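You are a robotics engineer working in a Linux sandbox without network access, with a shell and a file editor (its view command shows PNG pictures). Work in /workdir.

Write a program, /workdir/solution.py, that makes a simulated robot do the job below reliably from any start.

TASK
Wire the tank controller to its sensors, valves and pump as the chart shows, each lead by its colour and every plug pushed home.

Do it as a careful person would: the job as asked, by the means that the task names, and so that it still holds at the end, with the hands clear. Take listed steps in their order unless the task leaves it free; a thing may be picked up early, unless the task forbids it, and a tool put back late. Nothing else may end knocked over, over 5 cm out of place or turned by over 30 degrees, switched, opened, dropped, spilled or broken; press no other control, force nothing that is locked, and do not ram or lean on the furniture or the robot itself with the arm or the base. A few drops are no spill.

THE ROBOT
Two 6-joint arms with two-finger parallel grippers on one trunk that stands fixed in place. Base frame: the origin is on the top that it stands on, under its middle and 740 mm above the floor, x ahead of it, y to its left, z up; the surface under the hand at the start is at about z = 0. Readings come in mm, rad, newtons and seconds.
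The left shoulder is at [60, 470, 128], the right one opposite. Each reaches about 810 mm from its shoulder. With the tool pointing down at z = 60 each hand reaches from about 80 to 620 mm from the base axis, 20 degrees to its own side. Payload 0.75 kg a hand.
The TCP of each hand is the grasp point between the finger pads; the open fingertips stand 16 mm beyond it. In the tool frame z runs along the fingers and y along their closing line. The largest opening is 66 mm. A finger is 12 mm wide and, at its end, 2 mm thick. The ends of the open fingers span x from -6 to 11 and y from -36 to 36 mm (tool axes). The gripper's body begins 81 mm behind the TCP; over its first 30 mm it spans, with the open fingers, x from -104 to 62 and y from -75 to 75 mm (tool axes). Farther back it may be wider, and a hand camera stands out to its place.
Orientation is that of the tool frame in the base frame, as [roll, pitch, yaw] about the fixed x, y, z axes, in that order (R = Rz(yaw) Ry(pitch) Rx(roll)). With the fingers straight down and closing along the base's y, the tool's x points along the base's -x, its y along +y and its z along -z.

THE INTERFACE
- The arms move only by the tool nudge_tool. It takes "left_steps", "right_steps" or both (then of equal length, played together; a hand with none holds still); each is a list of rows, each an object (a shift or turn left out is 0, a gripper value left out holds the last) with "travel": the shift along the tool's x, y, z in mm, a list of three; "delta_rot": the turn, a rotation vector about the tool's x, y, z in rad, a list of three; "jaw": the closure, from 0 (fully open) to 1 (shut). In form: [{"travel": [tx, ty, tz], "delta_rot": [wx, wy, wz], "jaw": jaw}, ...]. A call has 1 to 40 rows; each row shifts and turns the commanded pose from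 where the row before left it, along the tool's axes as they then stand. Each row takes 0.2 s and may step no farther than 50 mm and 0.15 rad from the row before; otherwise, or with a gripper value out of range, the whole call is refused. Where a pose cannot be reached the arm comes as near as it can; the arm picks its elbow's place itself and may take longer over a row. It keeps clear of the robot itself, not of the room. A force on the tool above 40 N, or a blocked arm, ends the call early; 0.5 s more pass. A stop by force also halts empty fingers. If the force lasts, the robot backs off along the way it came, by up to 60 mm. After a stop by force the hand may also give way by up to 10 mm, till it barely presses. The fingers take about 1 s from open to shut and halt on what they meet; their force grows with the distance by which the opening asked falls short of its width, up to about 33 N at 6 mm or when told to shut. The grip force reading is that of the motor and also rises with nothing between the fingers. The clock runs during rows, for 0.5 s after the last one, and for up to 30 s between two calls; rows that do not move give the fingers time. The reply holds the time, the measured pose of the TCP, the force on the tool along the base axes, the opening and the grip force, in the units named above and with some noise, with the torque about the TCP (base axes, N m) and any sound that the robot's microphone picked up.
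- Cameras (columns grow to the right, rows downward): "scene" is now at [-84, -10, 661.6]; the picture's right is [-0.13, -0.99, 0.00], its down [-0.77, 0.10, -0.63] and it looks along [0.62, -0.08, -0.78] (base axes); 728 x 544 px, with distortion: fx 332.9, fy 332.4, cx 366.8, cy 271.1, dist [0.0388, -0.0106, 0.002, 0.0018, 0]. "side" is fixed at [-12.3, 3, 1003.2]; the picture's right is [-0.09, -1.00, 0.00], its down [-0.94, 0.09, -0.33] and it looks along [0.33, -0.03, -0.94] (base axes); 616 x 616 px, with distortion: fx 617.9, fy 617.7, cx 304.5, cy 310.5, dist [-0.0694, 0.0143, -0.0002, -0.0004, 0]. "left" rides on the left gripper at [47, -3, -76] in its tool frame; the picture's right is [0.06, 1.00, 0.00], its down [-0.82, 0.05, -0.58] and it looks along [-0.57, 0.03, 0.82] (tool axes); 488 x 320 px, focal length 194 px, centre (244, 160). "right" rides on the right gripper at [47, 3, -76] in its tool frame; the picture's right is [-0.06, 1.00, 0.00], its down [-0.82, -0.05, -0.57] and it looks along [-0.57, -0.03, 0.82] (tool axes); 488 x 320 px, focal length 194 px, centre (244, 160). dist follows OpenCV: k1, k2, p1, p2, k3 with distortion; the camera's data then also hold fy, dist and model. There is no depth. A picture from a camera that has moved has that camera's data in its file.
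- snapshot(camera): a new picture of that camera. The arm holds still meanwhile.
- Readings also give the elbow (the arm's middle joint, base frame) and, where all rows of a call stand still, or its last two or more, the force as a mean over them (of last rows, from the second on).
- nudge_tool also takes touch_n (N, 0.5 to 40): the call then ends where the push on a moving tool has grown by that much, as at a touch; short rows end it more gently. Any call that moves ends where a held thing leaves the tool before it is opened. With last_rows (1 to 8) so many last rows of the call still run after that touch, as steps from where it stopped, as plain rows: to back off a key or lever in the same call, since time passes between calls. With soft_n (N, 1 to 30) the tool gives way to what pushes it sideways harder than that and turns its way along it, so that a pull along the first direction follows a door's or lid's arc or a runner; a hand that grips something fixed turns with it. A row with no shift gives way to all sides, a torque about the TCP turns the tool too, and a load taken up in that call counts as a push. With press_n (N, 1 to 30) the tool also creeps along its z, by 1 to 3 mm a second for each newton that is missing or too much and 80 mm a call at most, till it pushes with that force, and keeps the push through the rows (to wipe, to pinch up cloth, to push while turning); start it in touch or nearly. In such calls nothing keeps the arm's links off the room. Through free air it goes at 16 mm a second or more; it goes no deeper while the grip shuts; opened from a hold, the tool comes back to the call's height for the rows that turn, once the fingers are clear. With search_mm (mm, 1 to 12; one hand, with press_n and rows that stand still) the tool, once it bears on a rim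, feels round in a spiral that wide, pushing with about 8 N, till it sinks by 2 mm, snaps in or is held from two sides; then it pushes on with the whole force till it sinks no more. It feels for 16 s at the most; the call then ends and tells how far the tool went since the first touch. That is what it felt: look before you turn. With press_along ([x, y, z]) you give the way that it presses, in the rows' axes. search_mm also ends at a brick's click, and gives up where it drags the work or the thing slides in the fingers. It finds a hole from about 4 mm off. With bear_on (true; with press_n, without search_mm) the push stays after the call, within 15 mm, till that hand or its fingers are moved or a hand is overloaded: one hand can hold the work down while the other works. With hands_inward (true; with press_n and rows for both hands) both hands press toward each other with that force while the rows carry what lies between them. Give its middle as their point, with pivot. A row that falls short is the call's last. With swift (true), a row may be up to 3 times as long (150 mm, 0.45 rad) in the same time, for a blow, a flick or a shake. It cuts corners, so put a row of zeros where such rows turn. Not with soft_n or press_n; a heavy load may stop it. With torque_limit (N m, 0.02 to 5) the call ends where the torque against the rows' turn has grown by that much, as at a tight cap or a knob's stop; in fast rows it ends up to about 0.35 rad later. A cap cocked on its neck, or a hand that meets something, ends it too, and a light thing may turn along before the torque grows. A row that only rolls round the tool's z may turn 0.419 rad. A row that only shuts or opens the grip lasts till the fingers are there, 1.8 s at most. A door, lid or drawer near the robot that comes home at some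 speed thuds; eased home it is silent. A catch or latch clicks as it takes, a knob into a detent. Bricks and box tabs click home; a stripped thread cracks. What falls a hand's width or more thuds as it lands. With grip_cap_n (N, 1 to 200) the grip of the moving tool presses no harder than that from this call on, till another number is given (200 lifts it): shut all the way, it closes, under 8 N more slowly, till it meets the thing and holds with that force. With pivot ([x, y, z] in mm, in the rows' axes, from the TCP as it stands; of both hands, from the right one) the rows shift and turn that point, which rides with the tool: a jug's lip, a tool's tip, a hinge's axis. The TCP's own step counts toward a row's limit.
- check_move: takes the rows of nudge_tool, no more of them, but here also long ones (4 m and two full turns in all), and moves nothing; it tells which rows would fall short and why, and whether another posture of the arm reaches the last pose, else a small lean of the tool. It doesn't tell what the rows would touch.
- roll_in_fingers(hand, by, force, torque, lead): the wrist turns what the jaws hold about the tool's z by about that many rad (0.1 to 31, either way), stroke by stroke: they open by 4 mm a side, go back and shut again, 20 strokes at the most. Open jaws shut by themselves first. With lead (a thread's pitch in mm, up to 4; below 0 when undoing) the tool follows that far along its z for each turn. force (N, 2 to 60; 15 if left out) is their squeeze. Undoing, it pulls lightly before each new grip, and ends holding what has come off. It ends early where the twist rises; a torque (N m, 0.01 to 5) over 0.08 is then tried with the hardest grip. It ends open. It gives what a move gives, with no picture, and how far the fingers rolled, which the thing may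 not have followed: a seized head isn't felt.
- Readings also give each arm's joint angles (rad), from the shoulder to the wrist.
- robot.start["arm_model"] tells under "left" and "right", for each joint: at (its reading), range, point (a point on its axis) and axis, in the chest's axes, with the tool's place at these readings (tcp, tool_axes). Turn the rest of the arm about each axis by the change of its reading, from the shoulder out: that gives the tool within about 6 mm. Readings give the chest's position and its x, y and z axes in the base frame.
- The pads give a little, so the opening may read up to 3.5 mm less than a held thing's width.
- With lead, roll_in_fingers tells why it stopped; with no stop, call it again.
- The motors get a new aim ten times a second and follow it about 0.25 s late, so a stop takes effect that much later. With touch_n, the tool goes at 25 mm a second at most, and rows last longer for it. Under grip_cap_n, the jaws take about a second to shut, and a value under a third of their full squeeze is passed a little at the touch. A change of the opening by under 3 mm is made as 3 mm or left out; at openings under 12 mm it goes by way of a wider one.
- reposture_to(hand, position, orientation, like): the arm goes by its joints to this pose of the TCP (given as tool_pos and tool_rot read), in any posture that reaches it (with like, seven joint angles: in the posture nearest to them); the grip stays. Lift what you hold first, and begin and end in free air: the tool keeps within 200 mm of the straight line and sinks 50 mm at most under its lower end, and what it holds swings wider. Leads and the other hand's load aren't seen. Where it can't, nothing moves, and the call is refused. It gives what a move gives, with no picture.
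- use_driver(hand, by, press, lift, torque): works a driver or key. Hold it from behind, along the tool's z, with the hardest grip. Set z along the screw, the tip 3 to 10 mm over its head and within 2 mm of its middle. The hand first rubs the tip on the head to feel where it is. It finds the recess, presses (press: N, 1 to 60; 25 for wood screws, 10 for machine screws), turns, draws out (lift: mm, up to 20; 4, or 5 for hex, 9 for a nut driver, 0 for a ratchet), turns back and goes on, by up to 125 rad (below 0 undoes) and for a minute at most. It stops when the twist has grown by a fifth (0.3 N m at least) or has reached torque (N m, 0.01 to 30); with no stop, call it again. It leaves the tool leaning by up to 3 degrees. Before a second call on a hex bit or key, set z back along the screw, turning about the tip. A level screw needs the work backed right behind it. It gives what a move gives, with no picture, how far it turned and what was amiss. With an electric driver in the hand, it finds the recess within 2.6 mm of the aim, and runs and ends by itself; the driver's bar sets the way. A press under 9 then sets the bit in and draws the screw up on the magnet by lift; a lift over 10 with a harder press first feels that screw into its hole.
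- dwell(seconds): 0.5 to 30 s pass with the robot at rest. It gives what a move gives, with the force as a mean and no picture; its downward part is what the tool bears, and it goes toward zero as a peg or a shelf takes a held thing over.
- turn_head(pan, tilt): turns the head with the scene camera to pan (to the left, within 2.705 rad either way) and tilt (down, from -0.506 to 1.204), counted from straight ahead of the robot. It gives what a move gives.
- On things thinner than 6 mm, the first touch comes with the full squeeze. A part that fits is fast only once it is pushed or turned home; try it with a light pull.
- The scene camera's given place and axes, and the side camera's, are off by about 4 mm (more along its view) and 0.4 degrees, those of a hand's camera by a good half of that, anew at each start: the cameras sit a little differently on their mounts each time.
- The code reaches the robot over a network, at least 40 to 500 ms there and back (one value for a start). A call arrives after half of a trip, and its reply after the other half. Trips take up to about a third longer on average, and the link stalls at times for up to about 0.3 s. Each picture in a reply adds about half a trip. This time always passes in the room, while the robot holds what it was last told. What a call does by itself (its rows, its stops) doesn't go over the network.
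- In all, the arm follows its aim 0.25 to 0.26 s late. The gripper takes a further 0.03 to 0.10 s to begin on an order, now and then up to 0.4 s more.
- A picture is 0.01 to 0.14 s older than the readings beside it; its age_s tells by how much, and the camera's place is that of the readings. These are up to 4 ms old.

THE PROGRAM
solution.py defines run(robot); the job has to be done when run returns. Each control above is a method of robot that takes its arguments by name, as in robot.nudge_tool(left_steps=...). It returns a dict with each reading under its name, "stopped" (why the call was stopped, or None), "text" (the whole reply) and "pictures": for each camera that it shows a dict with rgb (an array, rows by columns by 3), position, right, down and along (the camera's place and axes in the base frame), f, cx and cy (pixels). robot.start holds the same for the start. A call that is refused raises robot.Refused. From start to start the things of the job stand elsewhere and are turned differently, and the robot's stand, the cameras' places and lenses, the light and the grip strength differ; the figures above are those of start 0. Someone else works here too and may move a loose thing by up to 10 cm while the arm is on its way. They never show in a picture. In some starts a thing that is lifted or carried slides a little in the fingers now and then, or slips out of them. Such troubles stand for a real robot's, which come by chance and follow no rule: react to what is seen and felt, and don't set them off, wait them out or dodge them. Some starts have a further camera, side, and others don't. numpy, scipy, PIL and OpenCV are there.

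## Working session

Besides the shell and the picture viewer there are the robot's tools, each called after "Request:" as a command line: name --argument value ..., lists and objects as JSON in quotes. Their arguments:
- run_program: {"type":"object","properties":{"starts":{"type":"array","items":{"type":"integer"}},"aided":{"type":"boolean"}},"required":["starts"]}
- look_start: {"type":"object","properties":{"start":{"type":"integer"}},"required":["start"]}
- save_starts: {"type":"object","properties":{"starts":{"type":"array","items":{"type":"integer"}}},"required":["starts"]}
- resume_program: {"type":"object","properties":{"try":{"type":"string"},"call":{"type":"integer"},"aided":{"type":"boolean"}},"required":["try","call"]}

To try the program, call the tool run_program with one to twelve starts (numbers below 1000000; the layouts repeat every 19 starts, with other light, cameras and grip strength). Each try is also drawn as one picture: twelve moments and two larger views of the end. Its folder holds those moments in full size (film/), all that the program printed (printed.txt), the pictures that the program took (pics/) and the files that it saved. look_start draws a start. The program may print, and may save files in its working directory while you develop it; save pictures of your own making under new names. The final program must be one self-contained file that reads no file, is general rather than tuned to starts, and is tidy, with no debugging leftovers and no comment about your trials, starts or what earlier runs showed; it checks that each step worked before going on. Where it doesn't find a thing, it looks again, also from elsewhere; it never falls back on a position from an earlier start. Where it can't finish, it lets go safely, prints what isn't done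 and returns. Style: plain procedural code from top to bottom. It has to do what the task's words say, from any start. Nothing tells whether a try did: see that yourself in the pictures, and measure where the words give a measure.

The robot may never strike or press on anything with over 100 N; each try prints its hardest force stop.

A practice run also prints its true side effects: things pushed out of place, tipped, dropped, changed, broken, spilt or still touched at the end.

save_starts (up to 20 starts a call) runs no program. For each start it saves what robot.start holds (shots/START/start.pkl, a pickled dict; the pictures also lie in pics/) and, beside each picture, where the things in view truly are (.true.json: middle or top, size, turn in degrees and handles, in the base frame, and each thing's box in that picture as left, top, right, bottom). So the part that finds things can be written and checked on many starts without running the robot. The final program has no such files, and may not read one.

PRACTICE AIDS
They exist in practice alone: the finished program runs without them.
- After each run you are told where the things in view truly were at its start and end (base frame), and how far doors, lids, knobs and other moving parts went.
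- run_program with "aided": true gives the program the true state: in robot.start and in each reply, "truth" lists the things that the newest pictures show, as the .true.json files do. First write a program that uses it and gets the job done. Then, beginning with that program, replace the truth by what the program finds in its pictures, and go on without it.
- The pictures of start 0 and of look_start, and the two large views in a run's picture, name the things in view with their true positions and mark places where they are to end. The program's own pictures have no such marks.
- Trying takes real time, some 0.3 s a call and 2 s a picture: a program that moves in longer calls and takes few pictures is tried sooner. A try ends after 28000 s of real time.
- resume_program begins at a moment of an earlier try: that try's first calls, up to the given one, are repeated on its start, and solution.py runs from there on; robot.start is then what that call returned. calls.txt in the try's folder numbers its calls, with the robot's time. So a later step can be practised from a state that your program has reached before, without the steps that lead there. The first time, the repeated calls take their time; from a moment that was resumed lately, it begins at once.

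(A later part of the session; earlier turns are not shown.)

View /workdir/v/a.png

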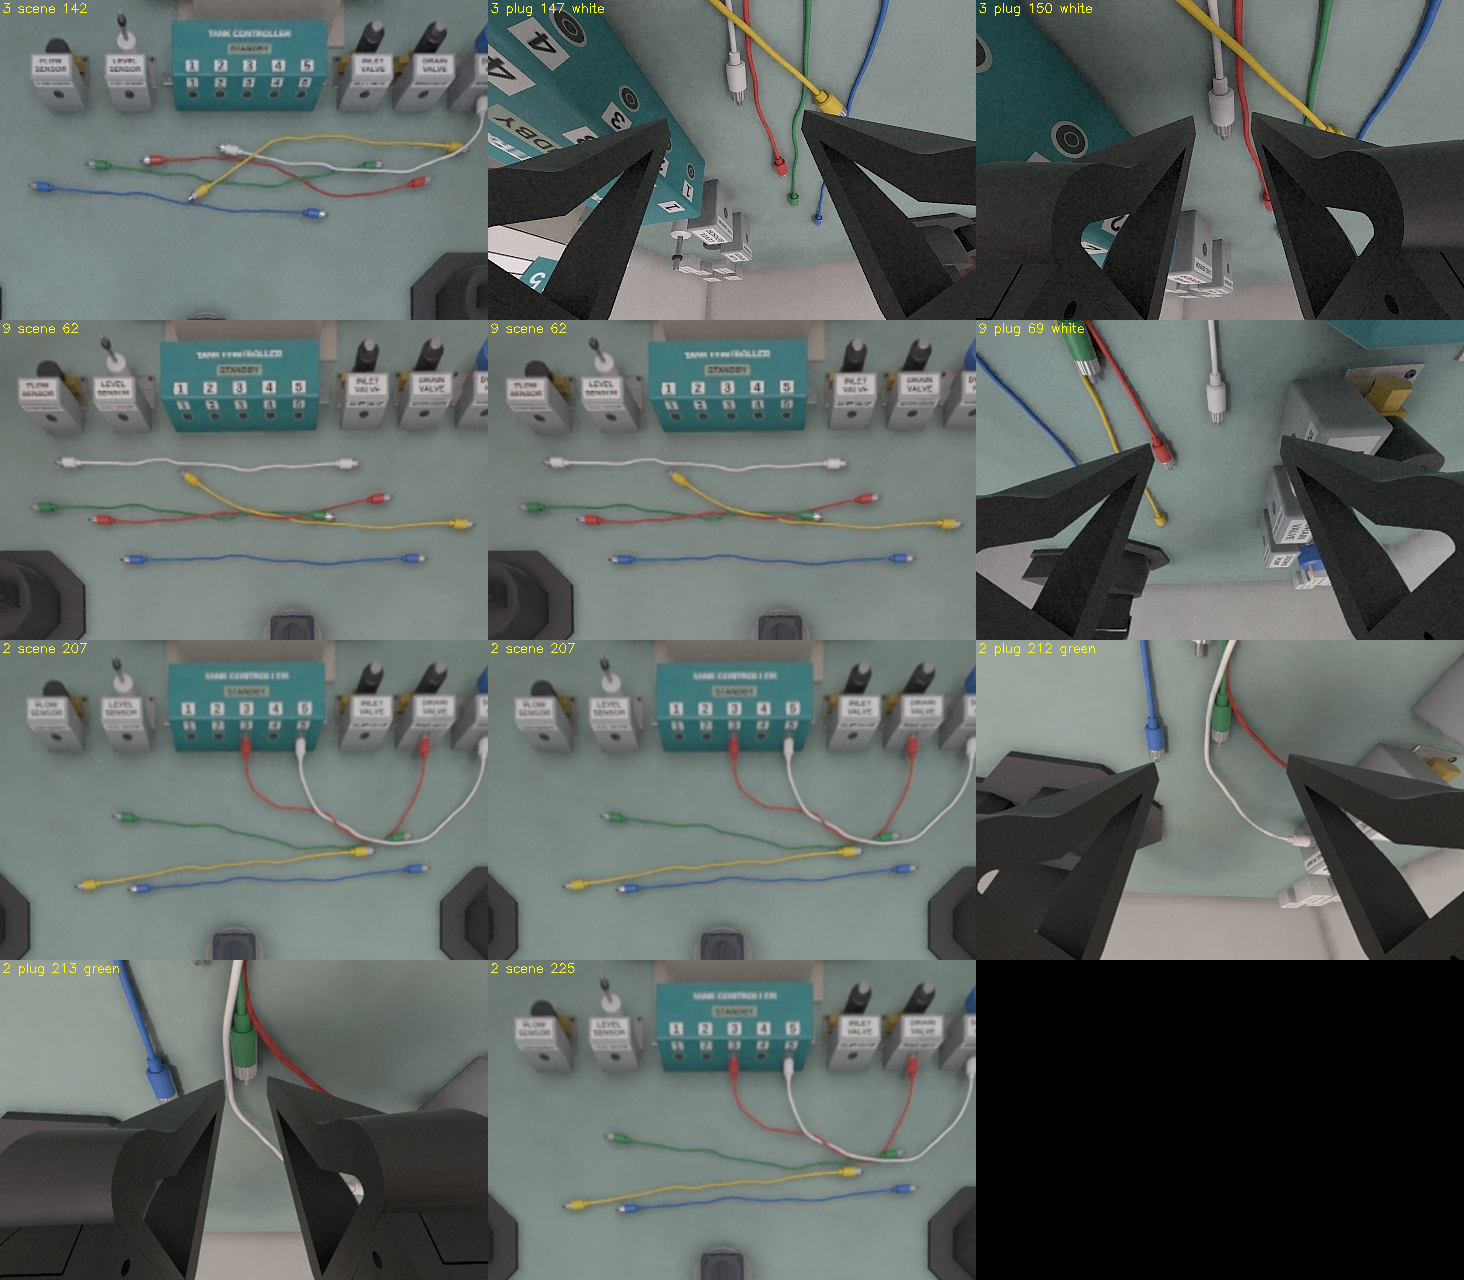

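```bash
cd /workdir; wc -l src/*.py; cat build.py; cat ed.py; cat src/a_base.py
```

```text
  232 src/a_base.py
  202 src/b_bench.py
  215 src/c_leads.py
  223 src/d_motion.py
  130 src/e_survey.py
  259 src/f_pick.py
  154 src/g_insert.py
  209 src/h_job.py
 1624 total
import glob,sys
src=''.join(open(f).read() for f in sorted(glob.glob('/workdir/src/*.py')))
if len(sys.argv)>1 and sys.argv[1]=='final':
    src=''.join(l for l in src.splitlines(True) if not l.rstrip().endswith('#DBG'))
else:
    src+='''

import pickle,traceback,time
np.set_printoptions(precision=1,suppress=True,linewidth=200)
REC=[]; ST=dict(t=0,truth=None); OUT=open('log.txt','w')
def log(*a): print('%6.1f'%ST['t'],*a,file=OUT,flush=True)
def record(kind,**k):
    if 'camera' in k: k['camera']=Record(**{n:v for n,v in vars(k['camera']).items() if n!='images'}); k['truth']=ST['truth']
    REC.append(dict(kind=kind,t=ST['t'],**k))
class Proxy:
    def __init__(s,r): s.r=r; s.start=r.start; s.Refused=r.Refused
    def __getattr__(s,n):
        def call(**k):
            r=getattr(s.r,n)(**k); ST['t']=r.get('time_s',ST['t'])
            if r.get('truth'): ST['truth']=r['truth']
            if ST['t']>CAP: raise TimeoutError('dev cap')
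            x=[l for l in r.get('text','').split('\\n') if l and not l.startswith(('left_','right_','chest','head ','time','stop')) and 'joints allow' not in l]
            if x and n!='snapshot': log('   TEXT',x)
            return r
        return call
real_run=run
def run(robot):
    try: real_run(Proxy(robot))
    except Exception: log(traceback.format_exc()); print('EXCEPTION',traceback.format_exc()[-300:])
    finally: pickle.dump(dict(rec=REC,start={k:v for k,v in robot.start.items()}),open('rec.pkl','wb'))
'''
    src+='CAP=%s\n'%(sys.argv[1] if len(sys.argv)>1 else 700)
    if len(sys.argv)>2:
        import pickle,base64,zlib
        exec(open('/workdir/lib.py').read().replace('for f in','for f in'))
        D=pickle.load(open('/workdir/runs/%s/rec.pkl'%sys.argv[2],'rb')); T=float(sys.argv[3]); R=D['rec']
        sc=[r for r in R if r['kind']=='scene' and r['t']<T+1][-1]
        st={k:v for k,v in D['start'].items() if k not in('truth','text')}
        st['pictures']={h:{**st['pictures'][h],'rgb':np.zeros((2,2,3))} for h in('left','right')}
        blob=dict(start=st,fits={r['arm']:r['fit'] for r in R if r['kind']=='fit'},seated=sc['seated'],bench=sc['bench'])
        src+='BLOB=%r\n'%base64.b64encode(pickle.dumps(blob,2))
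        src+='''
def real_run(robot):
    import base64
    B=pickle.loads(base64.b64decode(BLOB)); seated=B['seated']
    job=Record(robot=robot,arms=[make_arm(B['start'],n,seated) for n in('left','right')],bench=B['bench'],head=None,names={},seated=seated)
    for a in job.arms: a.fit=B['fits'][a.name]; note_readings(a,robot.dwell(seconds=.5))
    wires=[Record(colour=c,port=p,device=d) for p,(c,d) in enumerate((('green',7),('blue',5),('red',8),('yellow',6),('white',9)))]
    %s
'''%(sys.argv[4] if len(sys.argv)>4 else 'print(wire_up(job,wires))')
open('/workdir/solution.py','w').write(src)
print(len(src.splitlines()),'lines')
def sub(f,a,b):
    f='/workdir/'+f; s=open(f).read(); assert s.count(a)==1,(f,a,s.count(a)); open(f,'w').write(s.replace(a,b))
def between(f,a,b,new):
    f='/workdir/'+f; s=open(f).read(); i=s.index(a); j=s.index(b,i) if b else len(s); open(f,'w').write(s[:i]+new+s[j:])
"""Wires the tank controller to its devices as the chart shows.

Lengths are in mm, angles in rad, forces in N. Once the equipment is found, places are in the bench
frame: origin on the mat under the middle port, x into the front faces, y along the row, z up.
A pose is a position and a matrix whose columns are the axes.
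"""
from itertools import product
from types import SimpleNamespace as Record

import cv2
import numpy as np
from scipy.ndimage import distance_transform_edt, map_coordinates
from scipy.optimize import least_squares, linear_sum_assignment
from scipy.spatial.transform import Rotation

X, Y, Z = np.eye(3)


class Trouble(Exception):
    """A step did not work out."""


class HemmedIn(Trouble):
    """A plug cannot be taken where it lies; cover is the colour of a lead that lies over it."""

    def __init__(self, text, cover=None):
        super().__init__(text)
        self.cover = cover


# ---------------------------------------------------------------- geometry

FINGERS_DOWN = np.diag([-1.0, 1.0, -1.0])


def unit(v):
    return v / np.linalg.norm(v, axis=-1, keepdims=True)


def wrap(angle):
    return (angle + np.pi) % (2 * np.pi) - np.pi


def turn(vector):
    """Rotation matrix of a rotation vector."""
    return cv2.Rodrigues(np.asarray(vector, float))[0]


def turn_vector(matrix):
    return Rotation.from_matrix(matrix).as_rotvec()


def tool_axes(heading, lean, roll=0.0):
    """Fingers down with the tool's -x toward heading, leaning back and rolled about that heading."""
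    return turn(Z * heading) @ turn(X * roll) @ turn(-Y * lean) @ FINGERS_DOWN


def tool_angles(axes):
    heading, roll, pitch = Rotation.from_matrix(axes @ FINGERS_DOWN).as_euler("ZXY")
    return np.array([heading, -pitch, roll])


def shifted(pose, shift):
    return pose[0] + shift, pose[1]


def to_bench(place, pose):
    """A pose of the base frame in the bench frame, whose x, y and heading are place."""
    back = turn(-Z * place[2])
    return back @ (pose[0] - [place[0], place[1], 0]), back @ pose[1]


def to_base(place, pose):
    forth = turn(Z * place[2])
    return forth @ pose[0] + [place[0], place[1], 0], forth @ pose[1]


# ---------------------------------------------------------------- arm model

JOINTS = [0, 1, 3, 4, 5, 6]

# What the calibration finds for each arm, and how far each value may be off at first.
JOINT_ERROR, CAMERA_SHIFT, CAMERA_TURN, BENCH, DEVICES = (slice(0, 6), slice(6, 9), slice(9, 12), slice(12, 15),
                                                          slice(15, 20))
SPREAD = np.r_[[0.035] * 6, [2.4] * 3, [0.004] * 3, 5, 5, 0.02, [5] * 5]


def make_arm(start, name, seated):
    model = start["arm_model"][name]
    chest = np.array(start["chest position"]).round()
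    arm = Record(name=name, side=1 if name == "left" else -1, zero=np.array(model["at"])[JOINTS],
                 limits=np.array(model["range"])[JOINTS], points=np.array(model["point"])[JOINTS] + chest,
                 axes=unit(np.array(model["axis"])[JOINTS]), tcp=np.array(model["tcp"]) + chest,
                 tool=Rotation.from_matrix(np.array(model["tool_axes"]).T).as_matrix(),
                 fit=np.zeros(len(SPREAD)), first_fit=None, views=[], seated=seated,
                 command=None, way=np.zeros(6), drag=np.zeros((2, 6)), parked=False, holding=None, stopped=None,
                 snapped=False)
    note_readings(arm, start)
    camera = make_camera(start["pictures"][name])
    position, axes = arm.read
    arm.mount = (axes.T @ (camera.position - position), axes.T @ camera.axes)
    return arm


def note_readings(arm, reply):
    arm.read = (np.array(reply[arm.name + "_tool_pos"], float),
                Rotation.from_euler("xyz", reply[arm.name + "_tool_rot"]).as_matrix())
    arm.joints = inverse(arm, arm.read, np.array(reply[arm.name + "_joint angles"])[JOINTS])[0]
    arm.opening = reply[arm.name + "_grip_width"]
    arm.force = np.array(reply[arm.name + "_force"])


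def forward(arm, joints):
    """TCP position, tool axes and Jacobian in the base frame at these joint angles."""
    rotation, shift = np.eye(3), np.zeros(3)
    axes, points = np.empty((6, 3)), np.empty((6, 3))
    for j in range(6):
        axes[j], points[j] = rotation @ arm.axes[j], rotation @ arm.points[j] + shift
        rotation = rotation @ turn(arm.axes[j] * (joints[j] - arm.zero[j]))
        shift = points[j] - rotation @ arm.points[j]
    position = rotation @ arm.tcp + shift
    return position, rotation @ arm.tool, np.vstack([np.cross(axes, position - points).T, axes.T])


def inverse(arm, pose, joints):
    """Joint angles for a pose of the base frame, searched from the given ones, and whether they reach it."""
    joints = np.array(joints, float)
    for _ in range(25):
        position, axes, jacobian = forward(arm, joints)
        step = np.linalg.solve(jacobian, np.r_[pose[0] - position, turn_vector(pose[1] @ axes.T)])
        size = np.abs(step).max()
        joints += step * min(1.0, 0.35 / max(size, 1e-9))
        if size < 1e-3:
            return joints, True
    return joints, False


def true_pose(arm, joints=None, fit=None):
    """Where the tool truly is in the bench frame when the joints read like this."""
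    joints = arm.joints if joints is None else joints
    fit = arm.fit if fit is None else fit
    return to_bench(fit[BENCH], forward(arm, joints + fit[JOINT_ERROR])[:2])


def bearing(arm, pose):
    """The direction from the arm's shoulder to its wrist, with the tool at this pose of the base frame."""
    wrist = pose[0] - np.linalg.norm(arm.points[4] - arm.tcp) * pose[1][:, 2] - arm.points[0]
    return np.arctan2(wrist[1], wrist[0])


def posture(arm, pose, near=None, bend=0.5, tilt=0.25):
    """The joint readings that put the tool at a pose, or None if it is out of easy reach."""
    pose = to_base(arm.fit[BENCH], pose)
    if near is None:
        around = bearing(arm, pose)
        near = np.array([around * arm.axes[0, 2], 0.1, 1.7, 0, 1.3,
                         wrap(tool_angles(pose[1])[0] - around) * np.sign(arm.axes[5, 2])])
    joints, reached = inverse(arm, pose, near + arm.fit[JOINT_ERROR])
    joints -= arm.fit[JOINT_ERROR]
    inside = (joints > arm.limits[:, 0] + 0.05).all() and (joints < arm.limits[:, 1] - 0.05).all()
    return joints if reached and inside and joints[2] > bend and joints[4] > tilt else None


# ---------------------------------------------------------------- cameras

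def make_camera(picture):
    axes = Rotation.from_matrix(np.array([picture["right"], picture["down"], picture["along"]]).T).as_matrix()
    return Record(position=np.array(picture["position"], float), axes=axes, rgb=np.asarray(picture["rgb"]),
                  focal=np.array([picture["f"], picture.get("fy", picture["f"])]),
                  centre=np.array([picture["cx"], picture["cy"]]), dist=picture.get("dist"))


def placed(camera, position, axes):
    return Record(**{**vars(camera), "position": position, "axes": axes})


def nudged(camera, change):
    """The camera shifted by change[:3] and turned by change[3:6]."""
    return placed(camera, camera.position + change[:3], turn(change[3:6]) @ camera.axes)


def in_tool(arm, camera, fit=None):
    """A hand camera in its tool frame."""
    fit = arm.fit if fit is None else fit
    return placed(camera, arm.mount[0] + fit[CAMERA_SHIFT], turn(fit[CAMERA_TURN]) @ arm.mount[1])


def on_hand(arm, camera, fit=None):
    """A hand camera at its true place."""
    position, axes = true_pose(arm, camera.joints, fit)
    camera = in_tool(arm, camera, fit)
    return placed(camera, position + axes @ camera.position, axes @ camera.axes)


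def project(camera, points):
    local = (points - camera.position) @ camera.axes
    flat = local[..., :2] / np.maximum(local[..., 2:], 1.0)
    if camera.dist is not None:
        k1, k2, p1, p2, k3 = camera.dist
        x, y = np.clip(flat[..., 0], -1.6, 1.6), np.clip(flat[..., 1], -1.6, 1.6)
        r = x * x + y * y
        gain = 1 + r * (k1 + r * (k2 + r * k3))
        flat = np.stack([x * gain + 2 * p1 * x * y + p2 * (r + 2 * x * x),
                         y * gain + p1 * (r + 2 * y * y) + 2 * p2 * x * y], -1)
    return flat * camera.focal + camera.centre


def rectify(camera, image, origin, across, down, size):
    """The image on a plane: pixel (column, row) shows origin + column * across + row * down."""
    columns, rows = np.meshgrid(np.arange(size[0]), np.arange(size[1]))
    pixels = project(camera, origin + columns[..., None] * across + rows[..., None] * down)
    return cv2.remap(image, pixels.astype(np.float32), None, cv2.INTER_LINEAR)


def sample(image, pixels):
    return map_coordinates(image, [pixels[..., 1], pixels[..., 0]], order=1, cval=0.0)


def finger_corners(opening, side):
    """Corners of one finger in the tool frame, from the tip up."""
    return np.array([[x, side * (opening / 2 + y), z]
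                     for z, xs, ys in ((16, (-4, 9), (0, 2)), (-38, (-23, 25), (4, 24)), (-55, (-30, 30), (5, 27)))
                     for x in xs for y in ys], float)


def free_of_fingers(arm, camera, margin=5):
    """1 where the fingers do not hide the view."""
    mask = np.ones(camera.rgb.shape[:2], np.uint8)
    for side in (1, -1):
        outline = project(in_tool(arm, camera), finger_corners(camera.opening, side))
        cv2.fillConvexPoly(mask, cv2.convexHull(outline.astype(np.int32)), 0)
    return cv2.erode(mask, np.ones((2 * margin + 1,) * 2), borderValue=0).astype(np.float32)
```

```bash
cd /workdir; cat src/b_bench.py
```

```text
# ---------------------------------------------------------------- the equipment and its edges
# Sockets are numbered: first the ports from left to right, then the devices from left to right.

PORTS = 5
PORT_PLACES = 46.0 * (PORTS // 2 - np.arange(PORTS))
SOCKET_HEIGHT = 40.0
CONTROLLER_HEIGHT = 78.4
DEVICE_HEIGHT = 72.5
NAME_HEIGHT = 61.9


def label_edges(centre, across, along, count):
    """Points on the rim of a white label: place, direction toward the bright side, surface normal."""
    normal = unit(np.cross(across, along))
    edges = []
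    for sign in (1, -1):
        edges += [(centre + sign * along + t * across, -sign * unit(along), normal)
                  for t in np.linspace(-0.8, 0.8, count)]
        edges += [(centre + sign * across + t * along, -sign * unit(across), normal) for t in (-0.6, 0, 0.6)]
    return edges


def ring_edges(radius, sign, count):
    ways = [np.array([0, np.cos(a), np.sin(a)]) for a in np.arange(count) * 2 * np.pi / count]
    return [(SOCKET_HEIGHT * Z + radius * way, sign * way, -X) for way in ways]


PORT_EDGES = np.array(label_edges(np.array([-0.2, 0, 64.0]), -9.2 * Y, 8.3 * Z, 4)
                      + label_edges(np.array([15.0, 0, CONTROLLER_HEIGHT]), -10.2 * Y, 9.4 * X, 4)
                      + ring_edges(7.2, 1, 16) + ring_edges(9.75, -1, 16))
DEVICE_EDGES = np.array(label_edges(np.array([-0.2, 0, NAME_HEIGHT]), -31.2 * Y, 6.6 * Z, 7) + ring_edges(7.3, 1, 32))


def socket_edges(sockets):
    """Edge points around the given sockets, and the socket of each."""
    parts = [PORT_EDGES if socket < PORTS else DEVICE_EDGES for socket in sockets]
    return np.concatenate(parts), np.repeat(sockets, [len(part) for part in parts])


def socket_places(fit):
    """The y of every socket."""
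    return np.r_[PORT_PLACES, fit[DEVICES]]


def edge_places(fit, edges, owners):
    return edges[:, 0] + socket_places(fit)[owners, None] * Y


def picture_normals(camera, points, inward, along):
    """Pixels of edge points, and the edges' normals in the picture, toward the inward side."""
    pixels = project(camera, points)
    tangent = project(camera, points + 0.1 * along) - pixels
    normals = unit(np.c_[-tangent[:, 1], tangent[:, 0]] + 1e-12)
    return pixels, normals * np.sign((normals * (project(camera, points + 0.1 * inward) - pixels)).sum(1))[:, None]


def seen_edges(camera, points, edges):
    """Pixels and normals of the equipment's edges, and which of them face the camera."""
    pixels, normals = picture_normals(camera, points, edges[:, 1], np.cross(edges[:, 1], edges[:, 2]))
    sight = unit(points - camera.position)
    return pixels, normals, ((sight * edges[:, 2]).sum(1) < -0.35) & (sight @ camera.axes[:, 2] > 0.6)


def find_steps(image, pixels, normals, reach):
    """The sharpest rise of a grey image, or change of a colour image, along each normal: its pixel and steepness."""
    offsets = np.arange(-reach - 0.5, reach + 0.51, 0.25)
    probes = pixels[:, None] + offsets[:, None] * normals[:, None]
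    values = np.array([sample(channel, probes) for channel in cv2.split(image)])
    rise = values[..., 4:] - values[..., :-4]
    rise = rise[0] if len(rise) == 1 else np.linalg.norm(rise, axis=0)
    best = rise.argmax(1)
    steepness = rise.max(1)
    near = np.abs(np.arange(rise.shape[1]) - best[:, None]) <= 5
    weights = np.maximum(rise - 0.6 * steepness[:, None], 0) * near + 1e-9
    found = (weights * offsets[2:-2]).sum(1) / weights.sum(1)
    return pixels + found[:, None] * normals, steepness * ((best > 0) & (best < rise.shape[1] - 1))


def edge_image(camera):
    """The red channel sets the labels and socket rings off best."""
    red = camera.rgb[..., 0].astype(np.float32)
    return cv2.GaussianBlur(red / np.percentile(red, 97), (0, 0), 0.6)


def slopes(camera, blur):
    image = cv2.GaussianBlur(edge_image(camera), (0, 0), blur)
    slope = np.dstack([cv2.Sobel(image, -1, 1, 0), cv2.Sobel(image, -1, 0, 1)])
    return slope / (np.linalg.norm(slope, axis=2, keepdims=True) + 0.2)


def nearest(image, pixels):
    columns = np.clip(pixels[..., 0].round().astype(int), 0, image.shape[1] - 1)
    return image[np.clip(pixels[..., 1].round().astype(int), 0, image.shape[0] - 1), columns]


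def agreement(slope, pixels, normals):
    """How well the picture's slopes agree with edges expected at these pixels."""
    return (nearest(slope, pixels) * normals).sum((-1, -2))


def tealness(rgb):
    return np.log((rgb[..., 1:].min(-1) + 12.0) / (rgb[..., 0] + 12.0))


def find_controller(camera):
    """x, y and heading of the bench frame from a picture of the head camera, or None."""
    top = rectify(camera, tealness(camera.rgb), np.array([620, 400, 60.0]), -4 * Y, -4 * X, (200, 100))
    row, column = np.unravel_index(cv2.blur(top, (60, 25)).argmax(), top.shape)
    edges, owners = socket_edges(range(PORTS))
    points = edges[:, 0] + PORT_PLACES[owners, None] * Y
    slope = slopes(camera, 0.7)
    shifts = np.mgrid[-60:61:2, -70:71:2, 0:1].reshape(3, -1).T
    best_score, best_place = 0.15 * len(edges), None
    for heading in np.radians([-6, -3, 0, 3, 6]):
        place = np.array([580 - 4 * row, 400 - 4 * column, heading])
        trial = placed(camera, *to_bench(place, (camera.position, camera.axes)))
        scores = agreement(slope, project(trial, points + shifts[:, None]), seen_edges(trial, points, edges)[1])
        if scores.max() > best_score:
            best_score, best_place = scores.max(), place + turn(Z * heading) @ shifts[scores.argmax()]
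    return best_place


def find_devices(camera):
    """The y of the five dark sockets beside the controller, or None."""
    face = cv2.blur(rectify(camera, edge_image(camera), np.array([0, -600, SOCKET_HEIGHT - 20]), Y, Z, (1201, 41)), (7, 5))
    around = np.min([np.roll(face, shift, (0, 1))
                     for shift in ((0, 15), (0, -15), (14, 0), (14, 14), (14, -14), (-20, 0))], 0)
    places = np.arange(-600.0, 601)
    darkness = ((around - face) / (around + 0.1))[17:24].max(0)
    darkness *= (np.abs(places) > 150) & (np.abs(places) < 560) & (face[40] > 1.05 * face[3])
    found = []
    while len(found) < PORTS and darkness.max() > 0.1:
        found.append(places[darkness.argmax()])
        darkness[np.abs(places - found[-1]) < 60] = 0
    return sorted(found, reverse=True) if len(found) == PORTS else None


def rough_aim(camera, mask, points, edges, reach):
    """The turn of the camera that brings the expected edges roughly onto those in the picture."""
    slope = slopes(camera, 1.3) * mask[..., None]
    shifts = np.mgrid[-reach:reach + 1:2, -reach:reach + 1:2].reshape(2, -1).T
    best_score, best_turn = -np.inf, None
    for roll in 0.03 * np.arange(-(reach // 7), reach // 7 + 1):
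        pixels, normals, facing = seen_edges(nudged(camera, np.r_[0, 0, 0, roll * camera.axes[:, 2]]), points, edges)
        trials = pixels[facing] + shifts[:, None]
        scores = agreement(slope, trials, normals[facing]) / (nearest(mask, trials).sum(1) + 30)
        right, down = shifts[scores.argmax()] * 0.9 / camera.focal
        if scores.max() > best_score:
            best_score, best_turn = scores.max(), camera.axes @ [down, -right, roll]
    return np.r_[0, 0, 0, best_turn]


def match_edges(camera, mask, fit, sockets, reach, spread):
    """The change of the camera's pose that fits the edges around these sockets, and the edges found."""
    edges, owners = socket_edges(sockets)
    points = edge_places(fit, edges, owners)
    image = edge_image(camera)
    change = rough_aim(camera, mask, points, edges, reach)
    for reach in (4, 3, 2.5, 2, 1.5):
        pixels, normals, facing = seen_edges(nudged(camera, change), points, edges)
        found, steepness = find_steps(image, pixels, normals, reach)
        expected = facing & (sample(mask, pixels) > 0.99)
        good = expected & (steepness > 0.025)

        def misfit(change):
            apart = project(nudged(camera, change), points[good]) - found[good]
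            return np.r_[(apart * normals[good]).sum(1) / 0.5, change / spread]

        result = least_squares(misfit, change, loss="soft_l1", x_scale=spread, ftol=1e-4)
        change = result.x
    good[good] = np.abs(result.fun[:-6]) < 1.6
    return Record(change=change, edges=edges[good], owners=owners[good], pixels=found[good], normals=normals[good],
                  share=good.sum() / max(expected.sum(), 1))


# ---------------------------------------------------------------- calibrating an arm on the equipment

def calibrate(arm):
    """Fit the arm's errors and the equipment's place to all the arm's views of the equipment."""
    def misfit(fit):
        parts = [(fit - arm.first_fit) / SPREAD]
        for camera, match in arm.views:
            apart = project(on_hand(arm, camera, fit), edge_places(fit, match.edges, match.owners)) - match.pixels
            parts.append((apart * match.normals).sum(1) * 10 / np.sqrt(len(apart) + 40))
        return np.concatenate(parts)

    arm.fit = least_squares(misfit, arm.fit, x_scale=SPREAD, ftol=1e-3).x


def add_view(arm, camera):
    """Find the equipment in a hand picture and add it to the arm's calibration; False if it isn't found."""
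    doubt = 1 / (1 + len(arm.views))
    match = match_edges(on_hand(arm, camera), free_of_fingers(arm, camera), arm.fit, range(2 * PORTS),
                        8 + 2 * int(18 * doubt), np.r_[[20 * doubt] * 3, [0.1] * 3])
    log('view', arm.name, len(match.pixels), round(match.share, 2), match.change.round(3))  #DBG
    if match.share < 0.8 or len(match.pixels) < 30:
        return False
    arm.views.append((camera, match))
    calibrate(arm)
    return True
```

```bash
cd /workdir; cat src/c_leads.py
```

```text
# ---------------------------------------------------------------- seeing the leads
# A plug is the middle of its barrel and the direction of its pin; its parts are measured from there.

BARREL_END, BARREL_RADIUS = 9.35, 7.47
BOOT_END, BOOT_RADIUS = -17.8, 4.0
COLLAR_END, COLLAR_RADIUS = 18.5, 7.4
PIN_END = 27.2
CABLE_RADIUS = 2.5

# Logarithm of red, green and blue against the mat, less its mean.
TINTS = {"red": [0.75, -0.38, -0.37], "green": [-0.25, 0.31, -0.06], "blue": [-0.44, -0.08, 0.52],
         "yellow": [0.56, 0.25, -0.81], "white": [0.08, -0.07, -0.01]}


def contrast(camera, mask, centre, size):
    """Logarithm of the picture over the colour of the mat around centre."""
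    points = np.r_[min(centre[0], -size / 2), centre[1], 0] + size / 20 * np.mgrid[-20:21, -20:21, 0:1].reshape(3, -1).T
    pixels = project(camera, points[points[:, 0] < -10])
    seen = nearest(camera.rgb, pixels[sample(mask, pixels) > 0.99])
    mat = np.median(seen if len(seen) > 20 else camera.rgb[mask > 0], axis=0)
    return np.log((camera.rgb + 8.0) / (mat + 8.0)).astype(np.float32)


def likeness(contrast, colour):
    """From 0 to 1, how much each pixel looks like a lead of this colour."""
    tint, brightness = np.array(TINTS[colour], np.float32), contrast.mean(-1)
    hue = contrast - brightness[..., None]
    if colour == "white":
        pale = np.clip(2 - np.linalg.norm(hue - tint, axis=-1) / 0.08, 0, 1)
        return np.clip((brightness - 0.06) / 0.27, 0, 1) * pale
    along = hue @ tint / (tint @ tint)
    aside = np.linalg.norm(hue - along[..., None] * tint, axis=-1) / np.linalg.norm(tint)
    return np.clip((along - 1.5 * aside) / 0.7, 0, 1)


def colour_images(camera, mask, centre, size):
    """For every lead's colour, how much each pixel looks like it."""
    shades = contrast(camera, mask, centre, size)
    return {colour: likeness(shades, colour) * mask for colour in TINTS}


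def other_leads(images, colour):
    return np.max([image for name, image in images.items() if name != colour], 0)


def patch(along, across, weight):
    points = list(product(along, across))
    return [(u, v, weight / len(points)) for u, v in points]


# Where a plug shows its colour (weights above 0) and where it doesn't.
PLUG_PATTERN = np.array(patch((-8, -4, 0, 4, 9), (-5.5, 0, 5.5), 0.7) + patch((-13, -17), (-2, 2), 0.12)
                        + patch((-23, -27, -31, -35), (0,), 0.18) + patch((-7, 1, 9), (-12, 12), -0.35)
                        + patch((-16, -21, -26), (-7.5, 7.5), -0.35) + patch((15, 18), (-4, 0, 4), -0.12)
                        + patch((24, 30, 36), (-3, 0, 3), -0.25))


CABLE_PATTERN = np.array(patch((-12, -6, 0, 6, 12), (0,), 1.0) + patch((-8, 0, 8), (-8, 8), -1.0))
FINGER_PATTERN = np.array(patch(range(-10, 11, 5), range(-15, 16, 3), 1.0))


def pattern_scores(camera, image, pattern, centres, headings):
    """How well a level pattern fits the image at each centre and heading."""
    turned = np.array([(pattern * [1, 1, 0]) @ turn(Z * heading).T for heading in headings])
    return sample(image, project(camera, centres[:, None, None] + turned)) @ pattern[:, 2]


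def best_plug(camera, image, around, reach, step, headings):
    """The level plug near a point that fits the colour image best."""
    count = int(reach / step)
    centres = around + step * np.mgrid[-count:count + 1, -count:count + 1, 0:1].reshape(3, -1).T
    scores = pattern_scores(camera, image, PLUG_PATTERN, centres, headings)
    place, heading = np.unravel_index(scores.argmax(), scores.shape)
    return Record(centre=centres[place], axis=turn(Z * headings[heading]) @ X, score=scores.max())


def heading_of(plug):
    return np.arctan2(plug.axis[1], plug.axis[0])


def find_plugs(camera, image, low, high, height, count=4):
    """Plugs lying at this height between two corners, the clearest first."""
    size = ((np.array(high) - low) / 2).astype(int)
    origin = np.r_[low, height]
    top = rectify(camera, image, origin, 2 * X, 2 * Y, size)
    thick = cv2.GaussianBlur(top, (0, 0), 2.2) - 0.7 * cv2.GaussianBlur(top, (0, 0), 7)
    plugs = []
    while len(plugs) < count and thick.max() > 0.22:
        row, column = np.unravel_index(thick.argmax(), thick.shape)
        cv2.circle(thick, (int(column), int(row)), 9, 0, -1)
        plug = best_plug(camera, image, origin + [2 * column, 2 * row, 0], 7.5, 2.5, np.radians(np.arange(0, 360, 12)))
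        plugs.append(best_plug(camera, image, plug.centre, 2, 1, heading_of(plug) + np.radians(np.arange(-9, 10, 3))))
    plugs.sort(key=lambda plug: -plug.score)
    return [plug for k, plug in enumerate(plugs)
            if all(np.linalg.norm(plug.centre - other.centre) > 14 for other in plugs[:k])]


def find_stretches(camera, images, colour, low, high):
    """Places between two corners where a lead's cable lies with room for the fingers."""
    centres = np.mgrid[low[0]:high[0]:2, low[1]:high[1]:2, CABLE_RADIUS:CABLE_RADIUS + 1].reshape(3, -1).T
    centres = centres[sample(images[colour], project(camera, centres)) > 0.3]
    headings = np.radians(np.arange(0, 180, 10))
    others = (other_leads(images, colour) > 0.35).astype(np.float32)
    scores = (pattern_scores(camera, images[colour], CABLE_PATTERN, centres, headings)
              - 9 * pattern_scores(camera, others, FINGER_PATTERN, centres, headings))
    return [Record(centre=centre, axis=turn(Z * headings[score.argmax()]) @ X, score=score.max())
            for centre, score in zip(centres, scores) if score.max() > 0.3]


def pin_end(plug):
    return plug.centre + PIN_END * plug.axis


def beside_plug(camera, plug):
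    """1 where the picture shows anything but this plug."""
    ring = [unit(np.cross(plug.axis, Z)) * np.cos(a) + Z * np.sin(a) for a in np.arange(8) * np.pi / 4]
    body = np.array([plug.centre + along * plug.axis + radius * way for way in ring
                     for along, radius in ((BOOT_END - 4, 5), (-BARREL_END, 8.5), (COLLAR_END, 8.5), (PIN_END, 3))])
    mask = np.ones(camera.rgb.shape[:2], np.float32)
    return cv2.fillConvexPoly(mask, cv2.convexHull(project(camera, body).round().astype(np.int32)), 0)


def changed(plug, change):
    return Record(centre=plug.centre + change[:3], axis=turn(change[3:]) @ plug.axis)


def outline_spots(camera, plug):
    """Spots on a plug's visible edges: place along it, radius, angle from the camera's side, and 1 for a rim."""
    spots = []
    for start, end, radius, count in ((BOOT_END, -BARREL_END - 3, BOOT_RADIUS, 3), (-BARREL_END, BARREL_END, BARREL_RADIUS, 7),
                                      (BARREL_END, COLLAR_END, COLLAR_RADIUS, 3)):
        spots += product(np.linspace(start + 1.5, end - 1.5, count), [radius], (-90, 90), [0])
    near, far = np.linspace(-60, 60, 9), (-135, -120, -105, 105, 120, 135)
    sight = unit(camera.position - plug.centre) @ plug.axis
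    spots += product([BARREL_END], [BARREL_RADIUS], near, [1])
    spots += product([COLLAR_END], [COLLAR_RADIUS], near, [1])
    spots += product([-BARREL_END], [BARREL_RADIUS], near, [1])
    spots += product([BOOT_END], [BOOT_RADIUS], near[::2], [1])
    if sight < -0.35:
        spots += product([-BARREL_END], [BARREL_RADIUS], far, [1])
        spots += product([BOOT_END], [BOOT_RADIUS], (-130, -110, 110, 130), [1])
    return np.array(spots)


def outline(camera, plug, spots):
    """Points of the edges in space, with the directions across and along them."""
    along, radius, angle, rim = spots.T[..., None]
    sight = camera.position - plug.centre
    sight -= (sight @ plug.axis) * plug.axis
    angle = np.where(rim, np.radians(angle), np.sign(angle) * np.arccos(radius / np.linalg.norm(sight)))
    outward = np.cos(angle) * unit(sight) + np.sin(angle) * np.cross(plug.axis, unit(sight))
    return (plug.centre + along * plug.axis + radius * outward, np.where(rim, plug.axis, outward),
            np.where(rim, np.cross(plug.axis, outward), plug.axis))


def tones(camera):
    return cv2.GaussianBlur(np.sqrt(camera.rgb / np.float32(np.percentile(camera.rgb, 95))), (0, 0), 0.6)


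def search_plug(camera, plug, shifts, turns):
    """Of all these shifts and turns of a plug, the one whose edges fit the picture best, and how well."""
    image = cv2.GaussianBlur(tones(camera), (0, 0), 0.6)
    slope = np.stack([cv2.Sobel(image, -1, 1, 0), cv2.Sobel(image, -1, 0, 1)], -1)
    products = np.stack([(slope[..., i] * slope[..., j]).sum(2) for i, j in ((0, 0), (0, 1), (1, 1))], -1)
    total = products[..., :1] + products[..., 2:]
    grain = np.dstack([products[..., 0] - products[..., 2], 2 * products[..., 1]]) / (total + 0.04)
    spots = outline_spots(camera, plug)
    best = Record(score=-np.inf)
    for spin in turns:
        points, across, along = outline(camera, changed(plug, np.r_[0, 0, 0, spin]), spots)
        x, y = picture_normals(camera, points, across, along)[1].T
        scores = agreement(grain, project(camera, points + shifts[:, None]), np.c_[x * x - y * y, 2 * x * y]) / len(spots)
        if scores.max() > best.score:
            best = Record(**vars(changed(plug, np.r_[shifts[scores.argmax()], spin])), score=scores.max())
    return best


def fit_plug(camera, plug, spread):
    """The plug moved onto its edges in the picture by about spread at most; scored by the share of them found."""
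    spots, image, change = outline_spots(camera, plug), tones(camera), np.zeros(6)
    for reach in (2, 1.5, 1.25):
        pixels, normals = picture_normals(camera, *outline(camera, changed(plug, change), spots))
        found, steepness = find_steps(image, pixels, normals, reach)
        weights = np.clip(steepness / 0.04 - 0.25, 0, 1) / 0.35

        def misfit(change):
            apart = project(camera, outline(camera, changed(plug, change), spots)[0]) - found
            return np.r_[(apart * normals).sum(1) * weights, change / spread]

        result = least_squares(misfit, change, loss="soft_l1", x_scale=spread, ftol=1e-4)
        change = result.x
    fitted = changed(plug, change)
    fitted.score = np.mean((weights > 0.5) & (np.abs(result.fun[:-6]) < 0.7 * weights))
    fitted.dbg = spots, found, normals, weights  #DBG
    return fitted


def colour_shares(camera, images, plug):
    """The share of a plug's near side, from the boot to the collar, that shows each colour."""
    along, across = np.array(list(product(np.arange(BOOT_END + 2, COLLAR_END, 1.5), (-0.5, 0, 0.5)))).T
    side = unit(np.cross(plug.axis, camera.position - plug.centre))
    outward = across[:, None] * side + 0.85 * np.cross(side, plug.axis)
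    radius = np.where(along < -BARREL_END, BOOT_RADIUS, BARREL_RADIUS)
    pixels = project(camera, plug.centre + along[:, None] * plug.axis + radius[:, None] * outward)
    off_bright_collar = along < BARREL_END - 2
    return {colour: np.mean((nearest(image, pixels) > 0.5) & (off_bright_collar | (colour != "white")))
            for colour, image in images.items()}


def cover_of(camera, images, plug, colour):
    """The colour of another lead that lies across a plug, or None."""
    shares = {**colour_shares(camera, images, plug), colour: 0}
    return max(shares, key=shares.get) if max(shares.values()) > 0.05 else None
```

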